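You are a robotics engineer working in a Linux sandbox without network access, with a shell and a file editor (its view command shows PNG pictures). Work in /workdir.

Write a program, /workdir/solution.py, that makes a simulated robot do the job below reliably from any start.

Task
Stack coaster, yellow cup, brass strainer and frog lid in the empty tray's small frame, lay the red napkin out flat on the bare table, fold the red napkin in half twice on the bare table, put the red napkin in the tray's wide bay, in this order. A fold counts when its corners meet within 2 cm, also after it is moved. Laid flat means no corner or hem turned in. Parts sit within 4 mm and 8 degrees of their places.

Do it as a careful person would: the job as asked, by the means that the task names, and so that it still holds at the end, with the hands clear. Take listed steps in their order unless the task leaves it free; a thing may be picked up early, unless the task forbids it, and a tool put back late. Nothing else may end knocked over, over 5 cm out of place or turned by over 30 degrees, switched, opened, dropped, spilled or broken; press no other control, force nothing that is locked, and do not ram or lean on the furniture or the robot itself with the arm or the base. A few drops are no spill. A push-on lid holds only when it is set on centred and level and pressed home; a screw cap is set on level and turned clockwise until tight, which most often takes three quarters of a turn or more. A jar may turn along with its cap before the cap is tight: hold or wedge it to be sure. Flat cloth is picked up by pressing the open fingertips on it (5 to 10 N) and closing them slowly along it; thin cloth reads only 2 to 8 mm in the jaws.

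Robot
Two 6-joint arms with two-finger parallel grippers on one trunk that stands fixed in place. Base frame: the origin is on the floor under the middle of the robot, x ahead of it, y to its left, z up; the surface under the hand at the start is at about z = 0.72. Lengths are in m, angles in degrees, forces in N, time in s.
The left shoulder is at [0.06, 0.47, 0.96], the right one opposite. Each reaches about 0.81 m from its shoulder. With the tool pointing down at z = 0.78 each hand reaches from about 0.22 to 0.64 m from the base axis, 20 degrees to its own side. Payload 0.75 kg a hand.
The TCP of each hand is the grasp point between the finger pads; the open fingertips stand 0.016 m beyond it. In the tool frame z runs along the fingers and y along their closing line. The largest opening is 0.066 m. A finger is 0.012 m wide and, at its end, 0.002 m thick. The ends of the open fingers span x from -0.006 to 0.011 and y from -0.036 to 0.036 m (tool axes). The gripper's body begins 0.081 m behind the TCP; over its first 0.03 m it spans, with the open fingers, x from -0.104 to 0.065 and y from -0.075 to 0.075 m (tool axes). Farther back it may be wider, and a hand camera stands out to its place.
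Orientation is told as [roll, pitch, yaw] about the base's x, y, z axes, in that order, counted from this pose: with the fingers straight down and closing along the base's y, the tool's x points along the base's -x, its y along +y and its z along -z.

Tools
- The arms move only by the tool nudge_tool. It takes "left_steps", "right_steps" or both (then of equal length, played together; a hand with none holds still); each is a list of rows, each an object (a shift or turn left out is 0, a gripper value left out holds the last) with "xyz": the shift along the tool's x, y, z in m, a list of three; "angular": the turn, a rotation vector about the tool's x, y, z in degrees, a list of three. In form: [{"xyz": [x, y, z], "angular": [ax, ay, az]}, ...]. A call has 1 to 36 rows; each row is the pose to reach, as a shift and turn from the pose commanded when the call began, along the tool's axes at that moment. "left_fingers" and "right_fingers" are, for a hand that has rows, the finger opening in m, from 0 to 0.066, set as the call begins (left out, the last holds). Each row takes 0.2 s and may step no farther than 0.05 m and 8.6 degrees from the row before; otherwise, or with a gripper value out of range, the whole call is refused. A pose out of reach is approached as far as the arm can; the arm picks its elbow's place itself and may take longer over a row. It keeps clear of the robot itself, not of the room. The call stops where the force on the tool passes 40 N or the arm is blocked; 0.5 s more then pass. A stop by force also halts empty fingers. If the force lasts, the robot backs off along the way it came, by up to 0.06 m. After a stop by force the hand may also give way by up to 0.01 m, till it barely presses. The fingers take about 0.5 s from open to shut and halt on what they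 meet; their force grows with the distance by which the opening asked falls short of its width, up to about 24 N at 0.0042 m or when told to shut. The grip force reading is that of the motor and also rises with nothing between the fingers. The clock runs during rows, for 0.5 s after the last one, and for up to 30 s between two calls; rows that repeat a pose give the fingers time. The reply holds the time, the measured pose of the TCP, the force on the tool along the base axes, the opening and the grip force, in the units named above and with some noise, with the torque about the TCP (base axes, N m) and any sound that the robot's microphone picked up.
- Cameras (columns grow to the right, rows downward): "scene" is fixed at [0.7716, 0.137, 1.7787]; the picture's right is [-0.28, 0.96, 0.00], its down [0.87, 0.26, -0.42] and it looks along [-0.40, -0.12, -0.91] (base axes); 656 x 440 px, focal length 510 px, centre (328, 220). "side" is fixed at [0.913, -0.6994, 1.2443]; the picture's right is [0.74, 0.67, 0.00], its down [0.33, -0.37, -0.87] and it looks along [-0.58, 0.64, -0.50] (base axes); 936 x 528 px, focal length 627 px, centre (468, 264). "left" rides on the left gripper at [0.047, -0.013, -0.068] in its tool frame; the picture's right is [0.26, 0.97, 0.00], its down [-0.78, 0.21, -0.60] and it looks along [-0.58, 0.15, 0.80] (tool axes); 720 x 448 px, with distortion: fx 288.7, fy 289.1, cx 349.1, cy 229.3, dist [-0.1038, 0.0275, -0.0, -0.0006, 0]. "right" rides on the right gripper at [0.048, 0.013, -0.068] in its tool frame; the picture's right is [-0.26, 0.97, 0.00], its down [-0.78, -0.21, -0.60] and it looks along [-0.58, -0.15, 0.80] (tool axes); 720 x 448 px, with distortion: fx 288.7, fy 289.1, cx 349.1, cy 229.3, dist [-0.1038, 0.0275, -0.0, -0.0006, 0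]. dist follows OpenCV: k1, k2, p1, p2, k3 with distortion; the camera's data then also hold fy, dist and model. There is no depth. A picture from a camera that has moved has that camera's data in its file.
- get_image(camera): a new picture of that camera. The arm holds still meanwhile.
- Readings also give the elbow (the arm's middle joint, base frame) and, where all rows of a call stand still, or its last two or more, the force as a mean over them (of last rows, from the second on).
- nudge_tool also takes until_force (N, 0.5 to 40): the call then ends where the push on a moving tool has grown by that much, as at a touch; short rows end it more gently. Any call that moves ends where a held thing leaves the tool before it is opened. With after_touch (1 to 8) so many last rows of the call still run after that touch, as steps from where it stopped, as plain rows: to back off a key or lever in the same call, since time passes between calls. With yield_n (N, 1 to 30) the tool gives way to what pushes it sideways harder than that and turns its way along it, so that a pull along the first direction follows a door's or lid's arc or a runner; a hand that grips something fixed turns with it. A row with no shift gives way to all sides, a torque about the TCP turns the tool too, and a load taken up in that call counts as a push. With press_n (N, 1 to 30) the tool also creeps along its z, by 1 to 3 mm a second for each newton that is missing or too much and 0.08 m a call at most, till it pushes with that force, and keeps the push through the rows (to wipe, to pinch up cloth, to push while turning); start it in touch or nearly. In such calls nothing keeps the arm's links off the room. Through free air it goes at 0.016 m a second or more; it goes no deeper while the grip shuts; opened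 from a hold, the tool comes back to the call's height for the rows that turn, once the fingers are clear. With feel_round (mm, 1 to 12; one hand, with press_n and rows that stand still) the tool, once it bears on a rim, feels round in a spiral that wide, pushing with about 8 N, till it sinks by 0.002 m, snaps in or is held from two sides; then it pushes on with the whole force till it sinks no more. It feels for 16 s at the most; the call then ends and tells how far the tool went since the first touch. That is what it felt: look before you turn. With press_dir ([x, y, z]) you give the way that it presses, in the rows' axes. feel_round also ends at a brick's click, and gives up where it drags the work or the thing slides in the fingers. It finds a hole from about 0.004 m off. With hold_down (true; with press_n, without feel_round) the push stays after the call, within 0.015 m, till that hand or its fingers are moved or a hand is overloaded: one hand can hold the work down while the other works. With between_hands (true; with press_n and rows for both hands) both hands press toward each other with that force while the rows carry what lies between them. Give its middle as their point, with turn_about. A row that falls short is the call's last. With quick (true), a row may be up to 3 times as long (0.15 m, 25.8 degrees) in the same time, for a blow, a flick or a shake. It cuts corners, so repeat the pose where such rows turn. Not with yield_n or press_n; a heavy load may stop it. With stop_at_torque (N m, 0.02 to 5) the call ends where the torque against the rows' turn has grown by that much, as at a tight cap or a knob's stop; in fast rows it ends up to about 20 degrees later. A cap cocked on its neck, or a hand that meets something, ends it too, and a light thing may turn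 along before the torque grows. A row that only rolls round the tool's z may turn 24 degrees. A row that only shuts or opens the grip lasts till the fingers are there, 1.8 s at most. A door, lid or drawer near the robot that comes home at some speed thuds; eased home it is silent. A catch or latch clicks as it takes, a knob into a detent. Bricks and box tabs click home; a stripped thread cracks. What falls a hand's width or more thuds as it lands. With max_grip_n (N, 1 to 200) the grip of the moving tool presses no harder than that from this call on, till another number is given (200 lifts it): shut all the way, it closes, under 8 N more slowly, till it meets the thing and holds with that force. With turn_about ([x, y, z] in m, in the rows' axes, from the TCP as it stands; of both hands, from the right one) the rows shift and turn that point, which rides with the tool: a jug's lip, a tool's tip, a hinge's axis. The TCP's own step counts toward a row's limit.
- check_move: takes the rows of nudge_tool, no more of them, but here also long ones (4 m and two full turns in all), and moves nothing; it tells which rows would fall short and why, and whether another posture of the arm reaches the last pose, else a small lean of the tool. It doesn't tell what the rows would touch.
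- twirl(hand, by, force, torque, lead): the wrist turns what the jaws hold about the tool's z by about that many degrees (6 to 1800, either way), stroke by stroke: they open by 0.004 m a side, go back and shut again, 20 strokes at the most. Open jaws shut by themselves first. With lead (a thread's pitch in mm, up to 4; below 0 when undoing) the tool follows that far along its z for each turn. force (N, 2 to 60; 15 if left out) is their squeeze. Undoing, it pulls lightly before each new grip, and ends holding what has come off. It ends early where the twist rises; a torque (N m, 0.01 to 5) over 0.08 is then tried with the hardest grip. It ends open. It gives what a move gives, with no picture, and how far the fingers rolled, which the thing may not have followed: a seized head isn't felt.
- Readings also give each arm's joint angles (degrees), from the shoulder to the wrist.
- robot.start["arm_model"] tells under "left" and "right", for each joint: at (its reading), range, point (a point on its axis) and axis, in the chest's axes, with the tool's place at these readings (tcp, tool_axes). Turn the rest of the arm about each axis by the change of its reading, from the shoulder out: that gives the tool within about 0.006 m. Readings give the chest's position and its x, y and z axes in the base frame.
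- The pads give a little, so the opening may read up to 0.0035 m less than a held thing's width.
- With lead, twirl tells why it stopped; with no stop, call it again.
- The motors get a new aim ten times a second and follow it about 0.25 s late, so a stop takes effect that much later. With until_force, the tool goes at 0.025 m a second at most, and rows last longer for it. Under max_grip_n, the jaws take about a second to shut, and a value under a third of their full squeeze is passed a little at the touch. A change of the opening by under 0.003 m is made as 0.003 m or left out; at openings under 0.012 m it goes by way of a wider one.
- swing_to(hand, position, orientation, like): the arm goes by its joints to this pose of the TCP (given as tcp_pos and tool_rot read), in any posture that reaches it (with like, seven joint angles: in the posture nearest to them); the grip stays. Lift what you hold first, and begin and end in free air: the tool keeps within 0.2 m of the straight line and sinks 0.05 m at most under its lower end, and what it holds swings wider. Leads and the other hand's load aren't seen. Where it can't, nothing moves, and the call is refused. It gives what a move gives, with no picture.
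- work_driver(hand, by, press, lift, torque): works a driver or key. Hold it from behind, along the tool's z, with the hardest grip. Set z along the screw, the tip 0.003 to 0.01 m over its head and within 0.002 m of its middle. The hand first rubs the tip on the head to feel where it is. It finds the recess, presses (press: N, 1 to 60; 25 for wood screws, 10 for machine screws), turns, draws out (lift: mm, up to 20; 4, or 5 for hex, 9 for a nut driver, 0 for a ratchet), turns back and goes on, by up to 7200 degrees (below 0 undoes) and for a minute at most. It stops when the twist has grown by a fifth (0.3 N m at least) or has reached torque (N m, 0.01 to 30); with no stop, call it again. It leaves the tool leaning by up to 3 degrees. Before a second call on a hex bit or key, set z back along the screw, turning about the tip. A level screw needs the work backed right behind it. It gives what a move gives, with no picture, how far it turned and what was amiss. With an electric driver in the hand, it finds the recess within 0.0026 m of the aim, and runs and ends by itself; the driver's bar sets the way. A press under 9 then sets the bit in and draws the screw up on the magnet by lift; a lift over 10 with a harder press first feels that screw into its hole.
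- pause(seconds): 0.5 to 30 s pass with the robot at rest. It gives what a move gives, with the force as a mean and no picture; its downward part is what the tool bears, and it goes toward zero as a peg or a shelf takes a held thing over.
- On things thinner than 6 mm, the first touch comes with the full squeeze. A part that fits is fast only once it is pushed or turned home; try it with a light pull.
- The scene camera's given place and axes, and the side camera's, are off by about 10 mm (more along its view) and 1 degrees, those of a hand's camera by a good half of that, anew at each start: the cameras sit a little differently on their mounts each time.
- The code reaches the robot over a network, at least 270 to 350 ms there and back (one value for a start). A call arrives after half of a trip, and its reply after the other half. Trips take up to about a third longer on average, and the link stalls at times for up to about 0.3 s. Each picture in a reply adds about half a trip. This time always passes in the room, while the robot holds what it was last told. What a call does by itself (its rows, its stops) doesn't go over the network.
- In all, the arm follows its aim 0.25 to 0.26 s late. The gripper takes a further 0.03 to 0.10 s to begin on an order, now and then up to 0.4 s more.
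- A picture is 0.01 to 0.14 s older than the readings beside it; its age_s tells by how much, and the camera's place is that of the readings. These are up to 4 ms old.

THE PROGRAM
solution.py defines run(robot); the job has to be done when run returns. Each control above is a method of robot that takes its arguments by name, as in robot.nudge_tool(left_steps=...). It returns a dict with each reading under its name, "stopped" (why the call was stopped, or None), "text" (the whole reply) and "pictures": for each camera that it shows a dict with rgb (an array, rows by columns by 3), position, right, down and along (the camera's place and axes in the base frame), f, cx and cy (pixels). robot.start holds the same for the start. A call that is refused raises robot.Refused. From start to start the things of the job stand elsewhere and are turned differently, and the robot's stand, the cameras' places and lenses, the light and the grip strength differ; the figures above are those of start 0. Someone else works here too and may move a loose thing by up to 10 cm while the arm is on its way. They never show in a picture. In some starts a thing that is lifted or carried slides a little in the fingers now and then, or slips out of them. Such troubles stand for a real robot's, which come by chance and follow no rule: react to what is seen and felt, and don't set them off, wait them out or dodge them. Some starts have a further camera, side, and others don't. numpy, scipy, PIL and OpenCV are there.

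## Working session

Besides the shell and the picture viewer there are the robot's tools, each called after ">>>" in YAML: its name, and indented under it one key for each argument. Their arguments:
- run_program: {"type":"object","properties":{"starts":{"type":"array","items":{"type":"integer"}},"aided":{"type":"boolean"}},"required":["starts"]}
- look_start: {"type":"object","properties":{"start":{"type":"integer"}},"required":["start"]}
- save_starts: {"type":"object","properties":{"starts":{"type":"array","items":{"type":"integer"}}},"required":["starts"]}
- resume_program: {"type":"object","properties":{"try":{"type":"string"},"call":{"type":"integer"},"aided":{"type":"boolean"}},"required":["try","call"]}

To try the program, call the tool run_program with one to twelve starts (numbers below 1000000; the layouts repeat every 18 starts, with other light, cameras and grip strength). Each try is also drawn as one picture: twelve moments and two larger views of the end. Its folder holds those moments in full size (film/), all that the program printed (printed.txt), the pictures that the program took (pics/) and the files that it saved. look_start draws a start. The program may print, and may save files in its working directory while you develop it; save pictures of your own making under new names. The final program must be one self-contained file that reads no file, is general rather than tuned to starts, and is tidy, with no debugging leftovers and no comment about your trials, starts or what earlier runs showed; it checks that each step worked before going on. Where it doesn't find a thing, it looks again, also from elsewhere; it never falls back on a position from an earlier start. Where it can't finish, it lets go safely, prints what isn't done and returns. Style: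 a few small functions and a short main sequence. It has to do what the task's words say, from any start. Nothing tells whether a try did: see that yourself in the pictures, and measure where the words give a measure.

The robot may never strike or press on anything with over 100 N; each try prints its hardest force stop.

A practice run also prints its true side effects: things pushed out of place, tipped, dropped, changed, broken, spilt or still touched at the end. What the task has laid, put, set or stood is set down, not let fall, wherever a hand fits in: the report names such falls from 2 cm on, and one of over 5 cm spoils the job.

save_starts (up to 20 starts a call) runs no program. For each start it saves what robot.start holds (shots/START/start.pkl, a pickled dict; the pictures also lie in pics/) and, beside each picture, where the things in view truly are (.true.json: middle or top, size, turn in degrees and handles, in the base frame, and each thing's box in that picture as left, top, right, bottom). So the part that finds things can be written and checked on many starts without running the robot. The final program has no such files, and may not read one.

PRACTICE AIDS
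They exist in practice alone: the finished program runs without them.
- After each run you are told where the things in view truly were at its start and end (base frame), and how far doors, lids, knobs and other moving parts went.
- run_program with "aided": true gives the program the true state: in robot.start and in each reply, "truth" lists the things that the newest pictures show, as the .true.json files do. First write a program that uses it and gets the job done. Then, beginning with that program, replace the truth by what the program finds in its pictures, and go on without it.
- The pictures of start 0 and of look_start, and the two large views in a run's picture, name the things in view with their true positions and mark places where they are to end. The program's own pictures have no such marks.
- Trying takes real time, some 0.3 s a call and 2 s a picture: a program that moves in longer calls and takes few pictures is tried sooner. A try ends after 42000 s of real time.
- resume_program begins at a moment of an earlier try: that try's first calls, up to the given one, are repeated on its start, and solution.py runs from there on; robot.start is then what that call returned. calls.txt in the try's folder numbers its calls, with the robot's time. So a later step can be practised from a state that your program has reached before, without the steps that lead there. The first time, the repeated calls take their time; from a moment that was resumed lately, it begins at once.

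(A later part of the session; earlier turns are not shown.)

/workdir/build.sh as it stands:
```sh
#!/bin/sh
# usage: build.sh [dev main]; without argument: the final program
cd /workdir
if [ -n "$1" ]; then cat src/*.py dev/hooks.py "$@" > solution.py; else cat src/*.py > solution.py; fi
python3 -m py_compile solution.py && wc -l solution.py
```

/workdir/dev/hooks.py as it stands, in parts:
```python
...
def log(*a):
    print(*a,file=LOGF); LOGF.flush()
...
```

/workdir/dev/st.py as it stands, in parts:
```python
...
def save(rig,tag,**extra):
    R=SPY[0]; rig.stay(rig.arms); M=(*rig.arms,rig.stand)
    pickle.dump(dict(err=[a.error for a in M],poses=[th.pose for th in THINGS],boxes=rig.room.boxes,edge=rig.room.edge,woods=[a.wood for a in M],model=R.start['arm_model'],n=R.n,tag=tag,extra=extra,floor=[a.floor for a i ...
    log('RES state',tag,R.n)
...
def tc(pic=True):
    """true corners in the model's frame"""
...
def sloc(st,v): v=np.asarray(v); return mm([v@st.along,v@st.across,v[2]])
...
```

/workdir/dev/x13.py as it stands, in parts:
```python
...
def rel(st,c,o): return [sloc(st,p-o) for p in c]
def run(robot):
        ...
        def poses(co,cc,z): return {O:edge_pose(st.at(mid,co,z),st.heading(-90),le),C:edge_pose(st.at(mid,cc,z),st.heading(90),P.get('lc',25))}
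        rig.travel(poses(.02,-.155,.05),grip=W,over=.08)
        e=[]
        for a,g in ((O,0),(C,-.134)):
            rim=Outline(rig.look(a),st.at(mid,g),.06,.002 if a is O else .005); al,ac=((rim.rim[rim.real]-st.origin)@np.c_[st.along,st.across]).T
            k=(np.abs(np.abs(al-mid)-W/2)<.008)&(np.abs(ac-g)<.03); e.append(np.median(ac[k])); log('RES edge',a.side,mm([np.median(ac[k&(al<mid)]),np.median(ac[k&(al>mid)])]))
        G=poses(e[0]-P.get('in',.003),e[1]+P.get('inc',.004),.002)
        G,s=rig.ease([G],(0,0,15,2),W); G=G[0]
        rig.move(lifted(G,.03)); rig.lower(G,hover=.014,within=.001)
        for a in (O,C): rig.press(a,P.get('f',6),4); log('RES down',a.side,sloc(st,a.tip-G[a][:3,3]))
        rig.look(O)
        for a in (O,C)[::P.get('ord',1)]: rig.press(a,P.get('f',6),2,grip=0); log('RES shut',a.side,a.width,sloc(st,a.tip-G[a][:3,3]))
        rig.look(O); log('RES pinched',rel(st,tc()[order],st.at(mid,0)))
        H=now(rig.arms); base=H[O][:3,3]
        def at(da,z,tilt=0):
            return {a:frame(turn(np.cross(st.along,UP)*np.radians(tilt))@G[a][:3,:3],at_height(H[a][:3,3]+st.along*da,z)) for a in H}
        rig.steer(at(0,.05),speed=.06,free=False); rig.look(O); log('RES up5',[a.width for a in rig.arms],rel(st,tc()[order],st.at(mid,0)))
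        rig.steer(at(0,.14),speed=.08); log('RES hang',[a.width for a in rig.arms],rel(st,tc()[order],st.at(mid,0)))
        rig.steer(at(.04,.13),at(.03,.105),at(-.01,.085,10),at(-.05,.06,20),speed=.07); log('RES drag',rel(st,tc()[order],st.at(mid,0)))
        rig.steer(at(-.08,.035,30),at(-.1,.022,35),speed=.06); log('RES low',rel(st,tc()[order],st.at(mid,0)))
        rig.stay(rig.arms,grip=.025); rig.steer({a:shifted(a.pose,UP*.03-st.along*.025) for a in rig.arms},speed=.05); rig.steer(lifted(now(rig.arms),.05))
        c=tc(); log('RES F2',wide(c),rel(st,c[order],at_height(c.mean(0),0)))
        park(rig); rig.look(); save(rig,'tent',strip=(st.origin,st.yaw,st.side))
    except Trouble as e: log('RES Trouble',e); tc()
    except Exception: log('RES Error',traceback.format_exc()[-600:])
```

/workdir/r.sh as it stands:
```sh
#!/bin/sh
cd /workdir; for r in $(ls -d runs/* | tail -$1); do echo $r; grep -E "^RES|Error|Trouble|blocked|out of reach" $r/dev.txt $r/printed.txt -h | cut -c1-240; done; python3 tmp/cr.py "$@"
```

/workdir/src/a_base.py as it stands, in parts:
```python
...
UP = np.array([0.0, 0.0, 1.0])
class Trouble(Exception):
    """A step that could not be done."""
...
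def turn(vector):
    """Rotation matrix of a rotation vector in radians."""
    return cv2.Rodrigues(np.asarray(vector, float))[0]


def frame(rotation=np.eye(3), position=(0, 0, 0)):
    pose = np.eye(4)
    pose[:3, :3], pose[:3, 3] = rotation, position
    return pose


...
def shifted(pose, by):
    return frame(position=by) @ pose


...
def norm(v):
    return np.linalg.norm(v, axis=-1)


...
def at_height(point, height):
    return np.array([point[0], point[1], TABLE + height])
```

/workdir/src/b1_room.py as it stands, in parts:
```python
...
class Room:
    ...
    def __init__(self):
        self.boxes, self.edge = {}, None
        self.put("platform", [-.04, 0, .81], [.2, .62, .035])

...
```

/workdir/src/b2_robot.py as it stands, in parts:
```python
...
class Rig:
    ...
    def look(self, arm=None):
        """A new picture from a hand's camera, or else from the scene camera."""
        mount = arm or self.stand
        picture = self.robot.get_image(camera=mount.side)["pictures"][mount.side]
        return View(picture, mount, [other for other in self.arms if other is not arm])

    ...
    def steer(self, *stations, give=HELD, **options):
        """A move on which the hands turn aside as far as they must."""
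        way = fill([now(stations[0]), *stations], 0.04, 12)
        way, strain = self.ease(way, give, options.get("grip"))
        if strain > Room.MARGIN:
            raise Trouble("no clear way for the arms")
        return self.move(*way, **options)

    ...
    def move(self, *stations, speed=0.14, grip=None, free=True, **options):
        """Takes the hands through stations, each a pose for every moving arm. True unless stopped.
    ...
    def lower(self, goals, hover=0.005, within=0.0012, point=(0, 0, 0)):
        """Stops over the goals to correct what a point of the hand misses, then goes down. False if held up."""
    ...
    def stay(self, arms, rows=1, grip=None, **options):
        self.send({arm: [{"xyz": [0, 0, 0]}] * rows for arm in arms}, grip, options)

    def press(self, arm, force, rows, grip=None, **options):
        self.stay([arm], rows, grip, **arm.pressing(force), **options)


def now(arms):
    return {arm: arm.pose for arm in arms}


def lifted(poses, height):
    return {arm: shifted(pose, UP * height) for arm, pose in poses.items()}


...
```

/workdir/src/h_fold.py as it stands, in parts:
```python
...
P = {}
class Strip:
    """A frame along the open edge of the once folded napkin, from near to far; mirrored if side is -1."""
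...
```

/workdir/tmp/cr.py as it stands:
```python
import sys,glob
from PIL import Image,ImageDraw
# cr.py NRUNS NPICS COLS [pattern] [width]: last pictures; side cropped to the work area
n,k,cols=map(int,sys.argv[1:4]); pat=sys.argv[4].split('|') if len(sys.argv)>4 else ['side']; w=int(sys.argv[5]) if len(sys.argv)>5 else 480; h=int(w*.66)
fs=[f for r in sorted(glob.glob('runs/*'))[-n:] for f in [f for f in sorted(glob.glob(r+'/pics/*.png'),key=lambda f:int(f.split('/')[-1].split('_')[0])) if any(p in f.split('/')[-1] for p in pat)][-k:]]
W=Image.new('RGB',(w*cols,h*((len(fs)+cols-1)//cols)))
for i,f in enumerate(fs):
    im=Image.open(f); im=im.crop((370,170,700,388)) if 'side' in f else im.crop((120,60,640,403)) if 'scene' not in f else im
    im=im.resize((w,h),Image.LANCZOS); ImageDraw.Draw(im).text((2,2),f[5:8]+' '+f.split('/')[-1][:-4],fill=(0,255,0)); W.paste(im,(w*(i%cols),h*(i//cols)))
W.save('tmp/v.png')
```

```bash
cd /workdir && ./r.sh 1 12 4 'side|left|right' 480
```

```text
runs/089_start1
RES Q dict(w=.05)
RES c [[5, -3, 4], [0, 0, 1], [275, 0, 1], [272, -18, 2]]
RES edge left [-3, -1]
RES edge right [-113, -116]
RES down left [-2, 2, -2]
RES down right [1, 0, -4]
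RES shut left 0.0017 [3, 1, -2]
RES shut right 0.009 [4, 0, -4]
RES pinched [[-127, -15, 5], [-125, -12, 1], [121, 3, 1], [128, -22, 2]]
RES up5 [0.0003, 0.0087] [[-119, -13, 3], [-122, -13, 1], [119, -4, 1], [124, -30, 2]]
RES hang [0.0003, 0.0087] [[-13, -20, 20], [-24, -50, 1], [50, -57, 1], [34, -64, 4]]
RES drag [[32, -11, 7], [-21, -47, 1], [40, -51, 1], [69, -75, 18]]
RES low [[24, -12, 3], [-26, -49, 1], [38, -56, 12], [58, -100, 18]]
#270 t=587.5 rt=231 4 {} l:[0.2999, 0.051, 0.7722][37.5, -25.0, -88.9] F[3.1, -5.8, -7.7] w0.0255 r:[0.3265, -0.0637, 0.7982][-24.1, -39.7, 106.7] F[4.7, 5.3, -6.9] w0.0255  ["left hand out of reach, approached as far as the arm can: row 4 
RES F2 99 [[1, 42, 3], [-50, 5, 1], [15, -3, 11], [34, -45, 19]]
RES state tent 275
```

View /workdir/tmp/v.png

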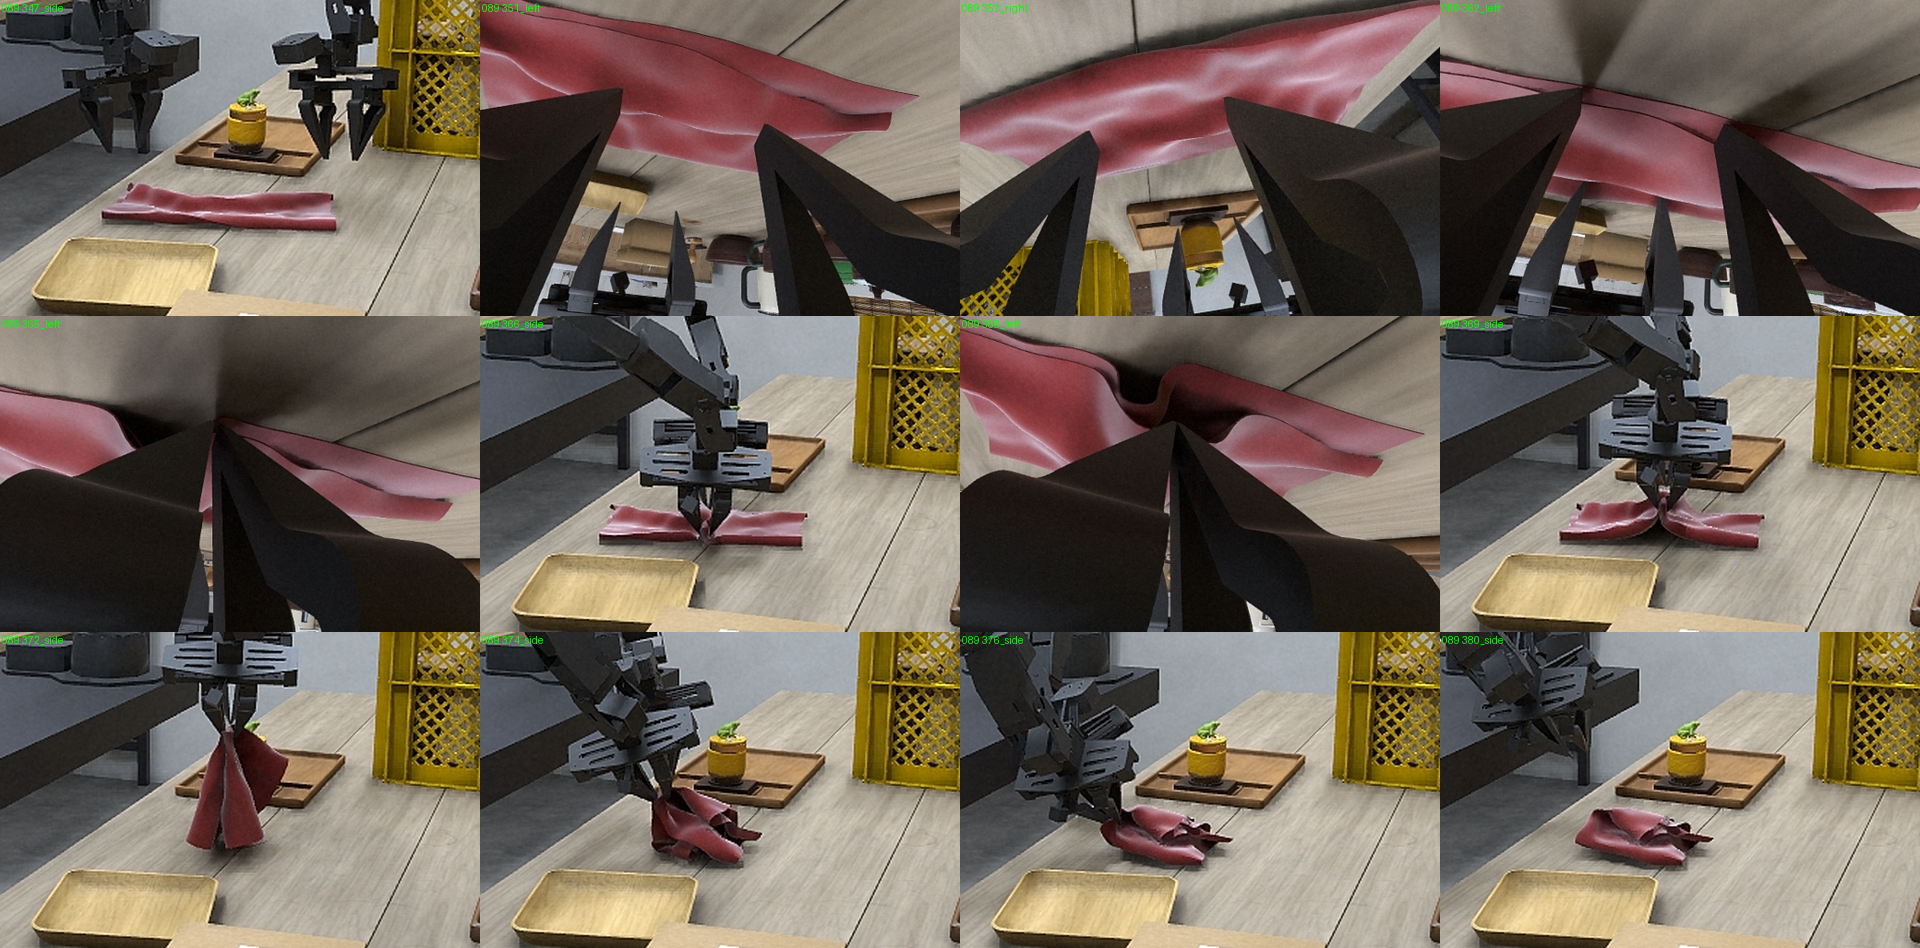

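```bash
cd /workdir && python3 - <<'E'
s=open('dev/x13.py').read()
a=s.index("        for a in (O,C): rig.press(a,P.get('f',6),4)"); b=s.index("        rig.look(O); log('RES pinched'")
s=s[:a]+'''        def shut(a,w=0): rig.press(a,P.get('f',6),2,grip=w); log('RES shut',a.side,a.width,sloc(st,a.tip-G[a][:3,3]))
        if P['v']==1:
            for a in (O,C): rig.press(a,P.get('f',6),4)
            shut(O,.014); shut(C); rig.look(O)
            rig.move({O:shifted(G[O],UP*.005)},grip=.022,speed=.03); rig.move({O:shifted(G[O],UP*.006-st.across*.016)},speed=.03); rig.look(O); rig.stay([O],grip=0)
            log('RES re',O.width)
        if P['v']==2:
            rig.move({O:shifted(G[O],UP*.03+st.across*.01)}); rig.press(C,6,4); shut(C); rig.look(O)
            rig.move({C:shifted(C.pose,UP*.025)},speed=.04); rig.look(O); tc()
            G[O]=shifted(G[O],-st.across*.015+UP*.003); rig.move({O:shifted(G[O],UP*.02)}); rig.move({O:G[O]},speed=.03,free=False); rig.press(O,6,4); shut(O)
'''+s[b:]
s=s.replace("rig.move(lifted(G,.03)); rig.lower(G,hover=.014,within=.001)","rig.move(lifted(G,.03)); rig.lower(G,hover=.014,within=.001) if P['v']==1 else rig.lower({C:G[C]},hover=.018,within=.002)")
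s=s.replace("at(-.08,.035,30),at(-.1,.022,35)","at(-.07,.035,25),at(-.085,.022,30)")
open('dev/x13.py','w').write(s)
E
printf "dict(w=.06,v=1,**{'in':.004})\ndict(w=.064,v=2)\n" > dev/q.txt; ./build.sh dev/st.py dev/x13.py
```

```text
1673 solution.py
```

>>> resume_program:
  try: "runs/088_start1"
  call: 299
  aided: true

```text
start 1: the program ran to its end; ended at 604 s after 39 calls; force stops 0; side effects: none; picture: runs/090_start1/film.png
truly, at the start (base frame, m): wooden coaster middle [0.575, 0.3, 0.728], turned -81.0 degrees; yellow guest cup middle [0.564, 0.192, 0.745], turned -87.0 degrees; brass strainer middle [0.48, 0.098, 0.736], turned -136.0 degrees; frog lid middle [0.374, 0.106, 0.737], turned -177.0 degrees; red napkin middle [0.407, -0.265, 0.738], its own corners [[0.317, -0.209, 0.749], [0.343, -0.345, 0.748], [0.499, -0.321, 0.725], [0.462, -0.175, 0.73]], 31% lying open; bare table top [0.493, 0.04, 0.72], turned -90.0 degrees; tray's wide bay top [0.385, 0.364, 0.726], turned -90.0 degrees; bamboo dish middle [0.41, -0.265, 0.731], turned -77.0 degrees; guest tray middle [0.385, 0.32, 0.728], turned -90.0 degrees; spare wooden slat middle [0.692, 0.385, 0.886], turned -90.0 degrees; white tea cup middle [0.702, 0.458, 0.872], turned 145.0 degrees
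truly, at the end (base frame, m): wooden coaster middle [0.384, 0.22, 0.734], turned -90.0 degrees; yellow guest cup middle [0.385, 0.22, 0.765], turned -167.0 degrees; brass strainer middle [0.386, 0.221, 0.784], turned -131.0 degrees; frog lid middle [0.386, 0.222, 0.811], turned -155.0 degrees; red napkin middle [0.382, -0.01, 0.735], its own corners [[0.433, 0.087, 0.721], [0.436, 0.068, 0.722], [0.382, 0.043, 0.721], [0.445, 0.042, 0.721]], 24% lying open; bare table top [0.493, 0.04, 0.72], turned -90.0 degrees; tray's wide bay top [0.385, 0.36, 0.726], turned -90.0 degrees; guest tray middle [0.385, 0.316, 0.728], turned -90.0 degrees; bamboo dish middle [0.41, -0.265, 0.731], turned -77.0 degrees
truly, parts that move: tea scale tare button slides from 0 (shut) to 2 (open) mm: -0 at the start, -0 to -0 on the way, -0 at the end
```

>>> resume_program:
  try: "runs/088_start1"
  call: 299
  aided: true

```text
start 1: the program ran to its end; ended at 603 s after 39 calls; force stops 0; side effects: none; picture: runs/091_start1/film.png
truly, at the start (base frame, m): wooden coaster middle [0.575, 0.3, 0.728], turned -81.0 degrees; yellow guest cup middle [0.564, 0.192, 0.745], turned -87.0 degrees; brass strainer middle [0.48, 0.098, 0.736], turned -136.0 degrees; frog lid middle [0.374, 0.106, 0.737], turned -177.0 degrees; red napkin middle [0.407, -0.265, 0.738], its own corners [[0.317, -0.209, 0.749], [0.343, -0.345, 0.748], [0.499, -0.321, 0.725], [0.462, -0.175, 0.73]], 31% lying open; bare table top [0.493, 0.04, 0.72], turned -90.0 degrees; tray's wide bay top [0.385, 0.364, 0.726], turned -90.0 degrees; bamboo dish middle [0.41, -0.265, 0.731], turned -77.0 degrees; guest tray middle [0.385, 0.32, 0.728], turned -90.0 degrees; spare wooden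 slat middle [0.692, 0.385, 0.886], turned -90.0 degrees; white tea cup middle [0.702, 0.458, 0.872], turned 145.0 degrees
truly, at the end (base frame, m): wooden coaster middle [0.384, 0.22, 0.734], turned -90.0 degrees; yellow guest cup middle [0.385, 0.22, 0.765], turned -167.0 degrees; brass strainer middle [0.386, 0.221, 0.784], turned -131.0 degrees; frog lid middle [0.386, 0.222, 0.811], turned -155.0 degrees; red napkin middle [0.381, -0.011, 0.732], its own corners [[0.42, 0.086, 0.721], [0.406, 0.065, 0.722], [0.402, 0.063, 0.721], [0.457, 0.047, 0.725]], 25% lying open; bare table top [0.493, 0.04, 0.72], turned -90.0 degrees; tray's wide bay top [0.385, 0.36, 0.726], turned -90.0 degrees; guest tray middle [0.385, 0.316, 0.728], turned -90.0 degrees; bamboo dish middle [0.41, -0.265, 0.731], turned -77.0 degrees
truly, parts that move: tea scale tare button slides from 0 (shut) to 2 (open) mm: -0 at the start, -0 to -0 on the way, -0 at the end
```

```bash
cd /workdir && ./r.sh 2 10 5 'side|left' 400
```

```text
runs/090_start1
RES Q dict(w=.06,v=1,**{'in':.004})
RES c [[5, -3, 4], [0, 0, 1], [275, 0, 1], [272, -18, 2]]
RES edge left [-4, -1]
RES edge right [-122, -115]
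RES shut left 0.0136 [2, -6, -2]
RES shut right 0.0041 [3, 1, -4]
RES re 0.0032
RES pinched [[-106, -5, 2], [-111, 0, 1], [109, 10, 1], [106, -10, 2]]
RES up5 [0.0032, 0.0023] [[-89, 0, 2], [-95, 3, 1], [99, 6, 1], [95, -12, 2]]
RES hang [0.0032, 0.0023] [[-46, -25, 34], [4, -11, 15], [0, -3, 13], [10, -21, 25]]
RES drag [[-28, -23, 11], [35, -43, 0], [39, 3, 1], [39, -17, 1]]
RES low [[-31, -21, 1], [29, -41, 1], [30, 6, 1], [27, -13, 2]]
RES F2 67 [[-45, -4, 1], [15, -23, 1], [16, 23, 1], [14, 4, 2]]
RES state tent 279
runs/091_start1
RES Q dict(w=.064,v=2)
RES c [[5, -3, 4], [0, 0, 1], [275, 0, 1], [272, -18, 2]]
RES edge left [-4, -1]
RES edge right [-118, -113]
RES shut right 0.0055 [7, 6, -4]
RES shut left 0.0032 [6, -6, -4]
RES pinched [[-76, 12, 1], [-106, 2, 1], [99, -1, 1], [74, -16, 3]]
RES up5 [0.0032, 0.0026] [[-83, 3, 1], [-108, -10, 1], [78, 9, 1], [54, -5, 2]]
RES hang [0.0032, 0.0026] [[-32, -31, 30], [-25, -40, 1], [-8, -8, 20], [20, -15, 54]]
RES drag [[-4, -8, 3], [47, -37, 6], [22, 13, 1], [-5, -12, 6]]
RES low [[-7, -7, 1], [42, -38, 4], [17, 9, 1], [-10, -11, 3]]
RES F2 57 [[-19, 3, 1], [29, -28, 5], [5, 20, 1], [-15, 4, 2]]
RES state tent 279
```

View /workdir/tmp/v.png

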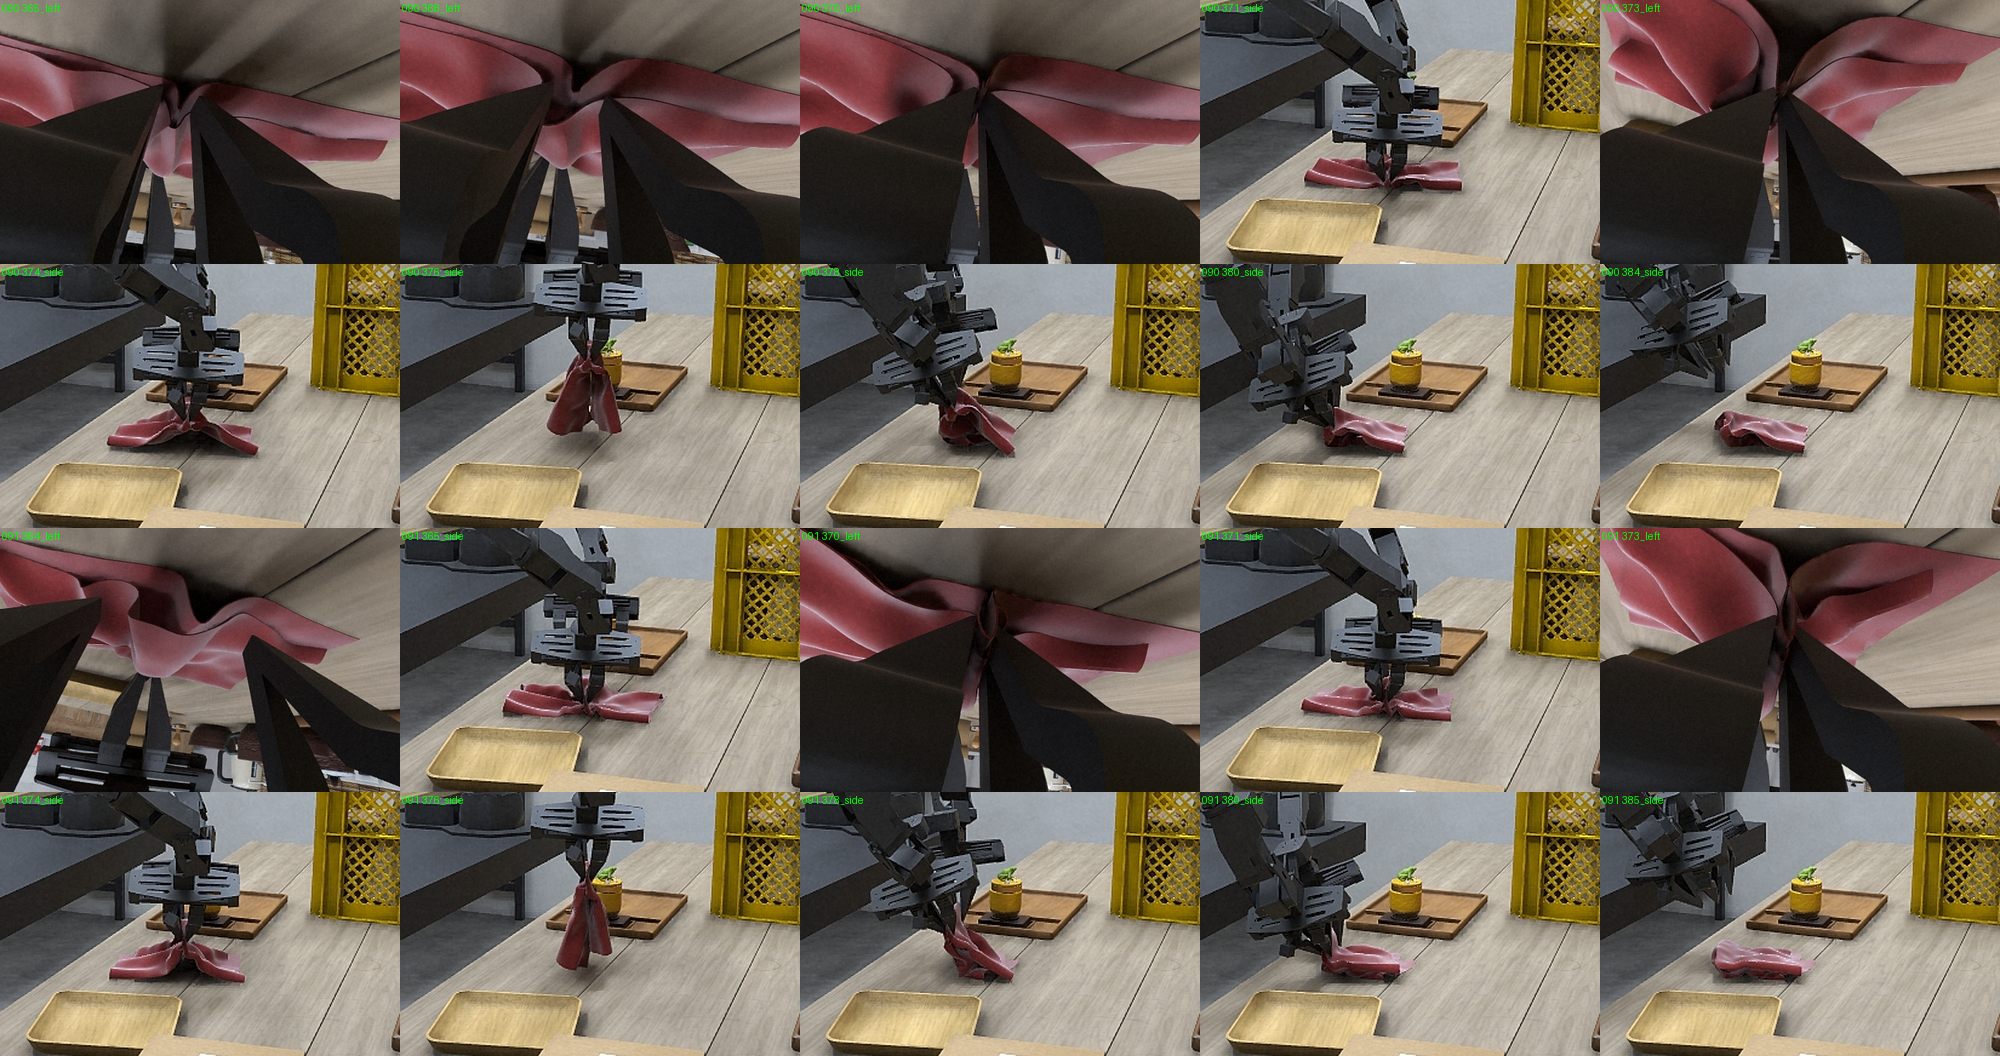

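```bash
cd /workdir && python3 - <<'E'
s=open('dev/x13.py').read()
a=s.index("        rig.steer(at(.04,.13)"); b=s.index("        c=tc(); log('RES F2'")
s=s[:a]+'''        m0=(H[O][:3,3]+H[C][:3,3])/2; E=rig.room.edge; gapw=norm(H[O][:3,3]-H[C][:3,3])+P.get('wide',0)
        def ov(x,z,tilt=0):
            return {a:frame(turn(np.array([0,1.,0])*np.radians(tilt))@turn(-UP*np.radians(st.yaw))@G[a][:3,:3],at_height([E+x,0+s*gapw/2],z)) for a,s in zip(rig.arms,(1,-1))}
        fl=Strip([0,0],0,st.side); say=lambda t:log('RES',t,[a.width for a in rig.arms],rel(fl,tc()[order],O.tip))
        rig.steer(ov(-.055,.15),ov(-.055,.06),ov(-.04,.035),speed=.1); say('over')
        rig.steer(ov(0,.025,10),ov(.05,.025,20),speed=.06); say('half')
        rig.steer(ov(.17,.022,25),speed=.06); say('on')
        rig.stay(rig.arms,grip=.025); rig.steer({a:shifted(a.pose,UP*.03+fl.along*.015) for a in rig.arms},speed=.05); rig.steer(lifted(now(rig.arms),.05)); st=fl
'''+s[b:]
open('dev/x13.py','w').write(s)
E
printf "dict(w=.06,v=1,**{'in':.004})\ndict(w=.064,v=2)\n" > dev/q.txt; ./build.sh dev/st.py dev/x13.py
```

```text
1678 solution.py
```

>>> resume_program:
  try: "runs/088_start1"
  call: 299
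  aided: true

```text
start 1: the program ran to its end; ended at 603 s after 41 calls; force stops 0; side effects: guest napkin on the floor; picture: runs/092_start1/film.png
truly, at the start (base frame, m): wooden coaster middle [0.575, 0.3, 0.728], turned -81.0 degrees; yellow guest cup middle [0.564, 0.192, 0.745], turned -87.0 degrees; brass strainer middle [0.48, 0.098, 0.736], turned -136.0 degrees; frog lid middle [0.374, 0.106, 0.737], turned -177.0 degrees; red napkin middle [0.407, -0.265, 0.738], its own corners [[0.317, -0.209, 0.749], [0.343, -0.345, 0.748], [0.499, -0.321, 0.725], [0.462, -0.175, 0.73]], 31% lying open; bare table top [0.493, 0.04, 0.72], turned -90.0 degrees; tray's wide bay top [0.385, 0.364, 0.726], turned -90.0 degrees; bamboo dish middle [0.41, -0.265, 0.731], turned -77.0 degrees; guest tray middle [0.385, 0.32, 0.728], turned -90.0 degrees; spare wooden slat middle [0.692, 0.385, 0.886], turned -90.0 degrees; white tea cup middle [0.702, 0.458, 0.872], turned 145.0 degrees
truly, at the end (base frame, m): wooden coaster middle [0.384, 0.22, 0.734], turned -90.0 degrees; yellow guest cup middle [0.385, 0.22, 0.765], turned -167.0 degrees; brass strainer middle [0.386, 0.221, 0.784], turned -131.0 degrees; frog lid middle [0.386, 0.222, 0.811], turned -155.0 degrees; red napkin middle [0.247, -0.023, 0.034], its own corners [[0.208, 0.052, 0.004], [0.327, 0.065, 0.001], [0.164, 0.019, 0.049], [0.229, 0.01, 0.047]], 30% lying open; bare table top [0.493, 0.04, 0.72], turned -90.0 degrees; tray's wide bay top [0.385, 0.36, 0.726], turned -90.0 degrees; guest tray middle [0.385, 0.316, 0.728], turned -90.0 degrees; bamboo dish middle [0.41, -0.265, 0.731], turned -77.0 degrees
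truly, parts that move: tea scale tare button slides from 0 (shut) to 2 (open) mm: -0 at the start, -0 to -0 on the way, -0 at the end
```

```bash
cd /workdir && ./r.sh 1 6 3 'side|scene' 600
```

```text
runs/092_start1
RES Q dict(w=.06,v=1,**{'in':.004})
RES c [[5, -3, 4], [0, 0, 1], [275, 0, 1], [272, -18, 2]]
RES edge left [-4, -1]
RES edge right [-122, -115]
RES shut left 0.0136 [2, -5, -2]
RES shut right 0.0038 [3, 1, -4]
RES re 0.0081
RES pinched [[-101, -3, 2], [-111, 3, 1], [114, 9, 1], [107, -11, 2]]
RES up5 [0.0081, 0.0029] [[-91, 3, 2], [-100, 7, 1], [100, 13, 1], [92, -3, 2]]
RES hang [0.0081, 0.0029] [[-49, -19, 30], [-32, -24, 1], [25, -9, 1], [37, 5, 55]]
#269 t=587.9 rt=129 22 {} l:[0.209, 0.0477, 0.8008][-8.3, -34.1, -83.1] F[-3.4, 4.9, 2.7] w0.0081 r:[0.1966, -0.0538, 0.8161][0.3, -29.4, 94.2] F[0.2, 0.4, 3.9] w0.0029  ["right hand out of reach, approached as far as the arm can: row 20 (r
RES over [0.0081, 0.0029] [[-50, -14, -100], [-1, 0, -120], [2, 7, -130], [43, 14, -87]]
#271 t=590.7 rt=140 14 {} l:[0.2429, 0.0429, 0.7691][-15.7, -33.6, -76.5] F[-6.2, 6.0, 16.1] w0.0081 r:[0.229, -0.0601, 0.7686][8.0, -27.9, 89.8] F[-2.2, -3.4, 2.5] w0.0029  ["right hand out of reach, approached as far as the arm can: row 6
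RES half [0.0081, 0.0029] [[-41, 5, -109], [-13, -7, -138], [-15, -3, -150], [-5, 23, -92]]
#273 t=592.4 rt=146 20 {} l:[0.2577, 0.0533, 0.7521][-15.0, -32.4, -78.2] F[-4.3, 2.8, 3.2] w0.0081 r:[0.2293, -0.0598, 0.7687][8.1, -28.0, 89.7] F[-2.6, -2.3, 2.5] w0.0029  ["right hand out of reach, approached as far as the arm can: row 1
RES on [0.0081, 0.0029] [[-44, -14, -104], [-27, -39, -132], [-31, -34, -142], [-15, -4, -102]]
RES F2 176 [[-68, -18, -671], [-3, -26, -673], [-24, 15, -716], [95, 29, -719]]
RES state tent 281
```

View /workdir/tmp/v.png

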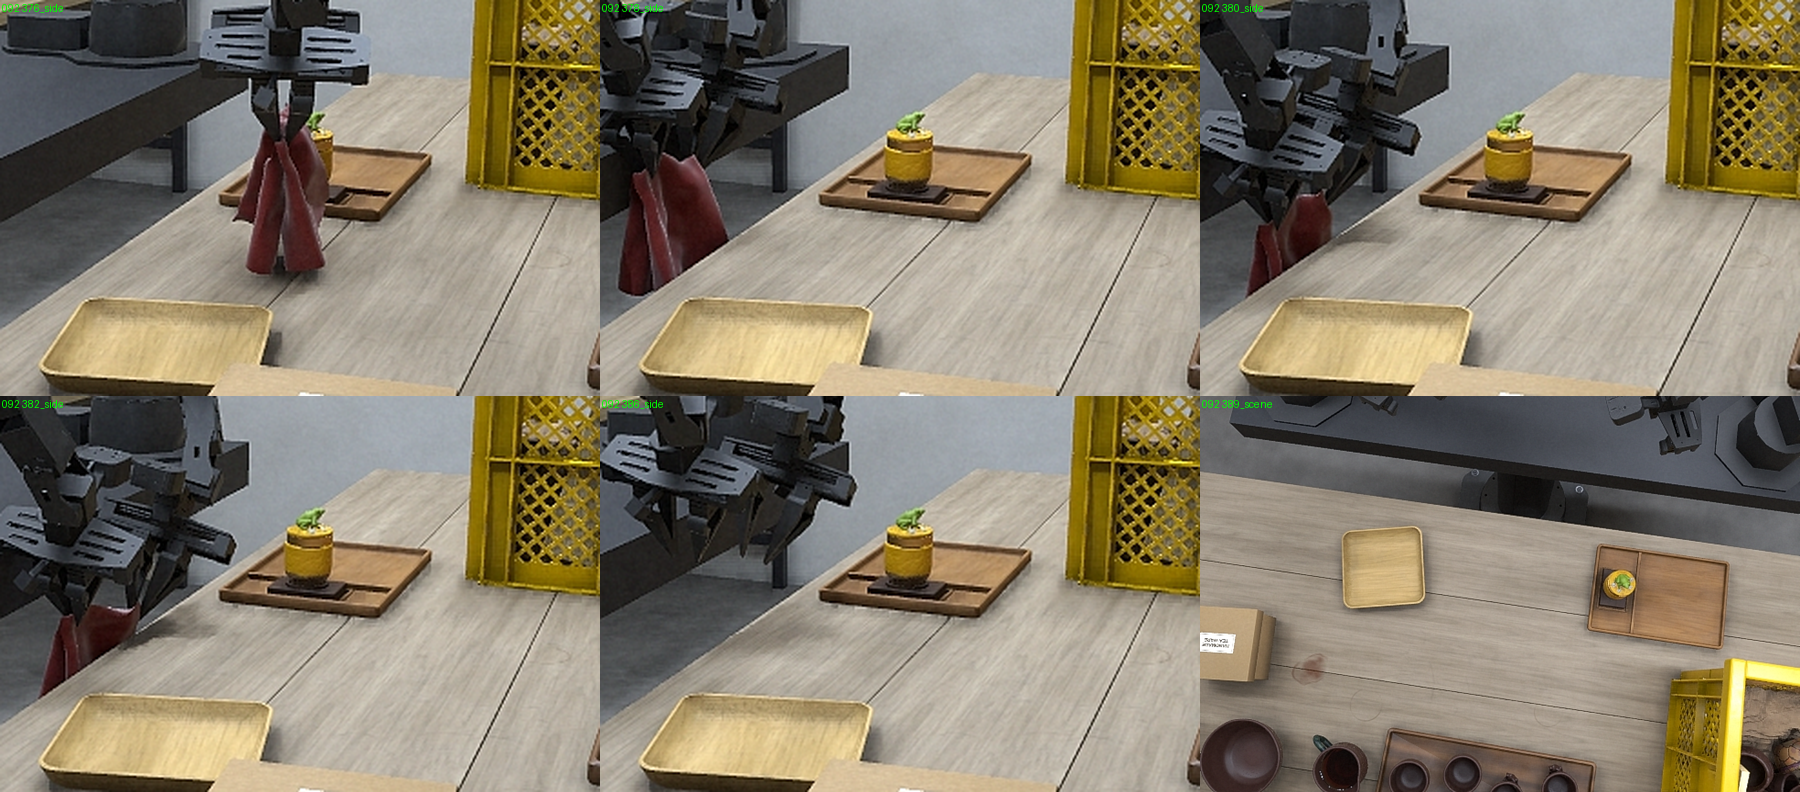

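```bash
cd /workdir && grep -E "^#(269|271|273)" runs/092_start1/dev.txt | sed 's/.*\["//' | cut -c1-600; grep -h "out of reach" runs/089_start1/dev.txt | sed 's/.*\["//' | cut -c1-500
```

```text
right hand out of reach, approached as far as the arm can: row 20 (row 20: the arm would meet the robot's body; short by 0.018 m and 2.0 degrees)"]
right hand out of reach, approached as far as the arm can: row 6 (row 6: the arm would meet the robot's body; short by 0.008 m and 1.0 degrees)"]
right hand out of reach, approached as far as the arm can: row 1 (row 1: the arm would meet the robot's body; short by 0.014 m and 2.0 degrees)"]
left hand out of reach, approached as far as the arm can: row 4 (row 4: the arm would meet the robot's body; short by 0.01 m and 0.0 degrees)"]
```

```bash
cd /workdir && sed -i 's/self.put("platform", \[-.04, 0, .81\], \[.2, .62, .035\])/self.put("platform", [-.04, 0, .81], [.218, .62, .05])/' src/b1_room.py && python3 - <<'E'
s=open('dev/x13.py').read()
a=s.index("        rig.steer(ov(-.055,.15)"); b=s.index("        c=tc(); log('RES F2'")
s=s[:a]+'''        d=P.get('dir',1)
        if P.get('edge',1):
            rig.steer(ov(-.04,.15,25),ov(-.04,.06,30),ov(-.03,.04,30),speed=.1); say('over')
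            rig.steer(ov(0,.03,30),ov(.05,.025,25),speed=.06); say('half')
            ok=rig.steer(ov(.17,.022,25),speed=.06); say('on')
        else:
            x0,x1=(.01,.25)[::d]; xs=np.linspace(x0,x1,5)
            rig.steer(ov(xs[0],.15),ov(xs[0],.125),speed=.1); say('over')
            rig.steer(ov(xs[1],.095,5*d),ov(xs[2],.08,10*d),speed=.06); say('half')
            ok=rig.steer(ov(xs[3],.055,20*d),ov(xs[4],.022,25*d),speed=.06); say('on')
        if not ok: raise Trouble('stopped')
        rig.stay(rig.arms,grip=.025); rig.steer({a:shifted(a.pose,UP*.03+fl.along*.015*d) for a in rig.arms},speed=.05); rig.steer(lifted(now(rig.arms),.05)); st=fl
'''+s[b:]
s=s.replace("rig.steer(at(0,.14),speed=.08); log('RES hang'","rig.steer(at(0,.14),speed=.08); save(rig,'hang',strip=(st.origin,st.yaw,st.side)); log('RES hang'")
open('dev/x13.py','w').write(s)
E
printf "dict(w=.06,v=1,wide=.008,**{'in':.004})\ndict(w=.06,v=1,edge=0,wide=.008,**{'in':.004})\n" > dev/q.txt; ./build.sh dev/st.py dev/x13.py
```

```text
1686 solution.py
```

>>> resume_program:
  try: "runs/088_start1"
  call: 299
  aided: true

```text
start 1: the program ran to its end; ended at 611 s after 40 calls; force stops 0; side effects: none; picture: runs/093_start1/film.png
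truly, at the start (base frame, m): wooden coaster middle [0.575, 0.3, 0.728], turned -81.0 degrees; yellow guest cup middle [0.564, 0.192, 0.745], turned -87.0 degrees; brass strainer middle [0.48, 0.098, 0.736], turned -136.0 degrees; frog lid middle [0.374, 0.106, 0.737], turned -177.0 degrees; red napkin middle [0.407, -0.265, 0.738], its own corners [[0.317, -0.209, 0.749], [0.343, -0.345, 0.748], [0.499, -0.321, 0.725], [0.462, -0.175, 0.73]], 31% lying open; bare table top [0.493, 0.04, 0.72], turned -90.0 degrees; tray's wide bay top [0.385, 0.364, 0.726], turned -90.0 degrees; bamboo dish middle [0.41, -0.265, 0.731], turned -77.0 degrees; guest tray middle [0.385, 0.32, 0.728], turned -90.0 degrees; spare wooden slat middle [0.692, 0.385, 0.886], turned -90.0 degrees; white tea cup middle [0.702, 0.458, 0.872], turned 145.0 degrees
truly, at the end (base frame, m): wooden coaster middle [0.384, 0.22, 0.734], turned -90.0 degrees; yellow guest cup middle [0.385, 0.22, 0.765], turned -167.0 degrees; brass strainer middle [0.386, 0.221, 0.784], turned -131.0 degrees; frog lid middle [0.386, 0.222, 0.811], turned -155.0 degrees; red napkin middle [0.377, -0.012, 0.729], its own corners [[0.301, 0.047, 0.721], [0.315, 0.022, 0.721], [0.316, 0.068, 0.721], [0.307, 0.051, 0.721]], 26% lying open; bare table top [0.493, 0.04, 0.72], turned -90.0 degrees; tray's wide bay top [0.385, 0.36, 0.726], turned -90.0 degrees; guest tray middle [0.385, 0.316, 0.728], turned -90.0 degrees; bamboo dish middle [0.41, -0.265, 0.731], turned -77.0 degrees
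truly, parts that move: tea scale tare button slides from 0 (shut) to 2 (open) mm: -0 at the start, -0 to -0 on the way, -0 at the end
```

>>> resume_program:
  try: "runs/088_start1"
  call: 299
  aided: true

```text
start 1: the program ran to its end; ended at 607 s after 41 calls; force stops 0; side effects: none; picture: runs/094_start1/film.png
truly, at the start (base frame, m): wooden coaster middle [0.575, 0.3, 0.728], turned -81.0 degrees; yellow guest cup middle [0.564, 0.192, 0.745], turned -87.0 degrees; brass strainer middle [0.48, 0.098, 0.736], turned -136.0 degrees; frog lid middle [0.374, 0.106, 0.737], turned -177.0 degrees; red napkin middle [0.407, -0.265, 0.738], its own corners [[0.317, -0.209, 0.749], [0.343, -0.345, 0.748], [0.499, -0.321, 0.725], [0.462, -0.175, 0.73]], 31% lying open; bare table top [0.493, 0.04, 0.72], turned -90.0 degrees; tray's wide bay top [0.385, 0.364, 0.726], turned -90.0 degrees; bamboo dish middle [0.41, -0.265, 0.731], turned -77.0 degrees; guest tray middle [0.385, 0.32, 0.728], turned -90.0 degrees; spare wooden slat middle [0.692, 0.385, 0.886], turned -90.0 degrees; white tea cup middle [0.702, 0.458, 0.872], turned 145.0 degrees
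truly, at the end (base frame, m): wooden coaster middle [0.384, 0.22, 0.734], turned -90.0 degrees; yellow guest cup middle [0.385, 0.22, 0.765], turned -167.0 degrees; brass strainer middle [0.386, 0.221, 0.784], turned -131.0 degrees; frog lid middle [0.386, 0.222, 0.811], turned -155.0 degrees; red napkin middle [0.457, -0.017, 0.727], its own corners [[0.387, 0.037, 0.721], [0.404, 0.02, 0.721], [0.39, 0.065, 0.721], [0.387, 0.063, 0.721]], 28% lying open; bare table top [0.493, 0.04, 0.72], turned -90.0 degrees; tray's wide bay top [0.385, 0.36, 0.726], turned -90.0 degrees; guest tray middle [0.385, 0.316, 0.728], turned -90.0 degrees; bamboo dish middle [0.41, -0.265, 0.731], turned -77.0 degrees
truly, parts that move: tea scale tare button slides from 0 (shut) to 2 (open) mm: -0 at the start, -0 to -0 on the way, -0 at the end
```

```bash
cd /workdir && ./r.sh 2 5 5 'side' 400 | grep -vE "edge|shut|RES c |up5|state"
```

```text
runs/093_start1
RES Q dict(w=.06,v=1,wide=.008,**{'in':.004})
RES re 0.0035
RES pinched [[-100, 11, 1], [-112, 2, 1], [108, 16, 1], [110, -14, 1]]
RES hang [0.0032, 0.0026] [[-15, -3, 27], [-2, -6, 20], [-4, -11, 8], [15, -32, 24]]
RES over [0.0032, 0.0026] [[-32, 22, -103], [-12, 10, -110], [-17, 14, -129], [14, -15, -118]]
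RES half [0.0032, 0.0026] [[-68, 30, -69], [-69, 12, -78], [-71, 15, -87], [-64, -12, -75]]
RES on [0.0032, 0.0026] [[-104, 35, -20], [-114, 18, -20], [-120, 14, -20], [-106, -11, -20]]
RES F2 46 [[6, 21, 1], [-3, 4, 1], [-9, 0, 1], [5, -25, 1]]
runs/094_start1
RES re 0.0029
RES pinched [[-105, 4, 1], [-112, -1, 1], [107, 6, 1], [107, -22, 1]]
RES hang [0.0029, 0.0023] [[-11, -11, 23], [1, -7, 15], [-3, -23, 12], [14, -41, 26]]
RES over [0.0029, 0.0023] [[-6, 9, -115], [5, 10, -122], [0, -3, -122], [14, -25, -108]]
RES half [0.0029, 0.0023] [[-79, 21, -76], [-80, 18, -76], [-73, -7, -76], [-44, -20, -76]]
RES on [0.0029, 0.0023] [[-108, 30, -21], [-113, 27, -21], [-114, 1, -21], [-97, -16, -21]]
RES F2 47 [[-2, 19, 1], [-5, 17, 1], [-5, -9, 1], [12, -26, 1]]
```

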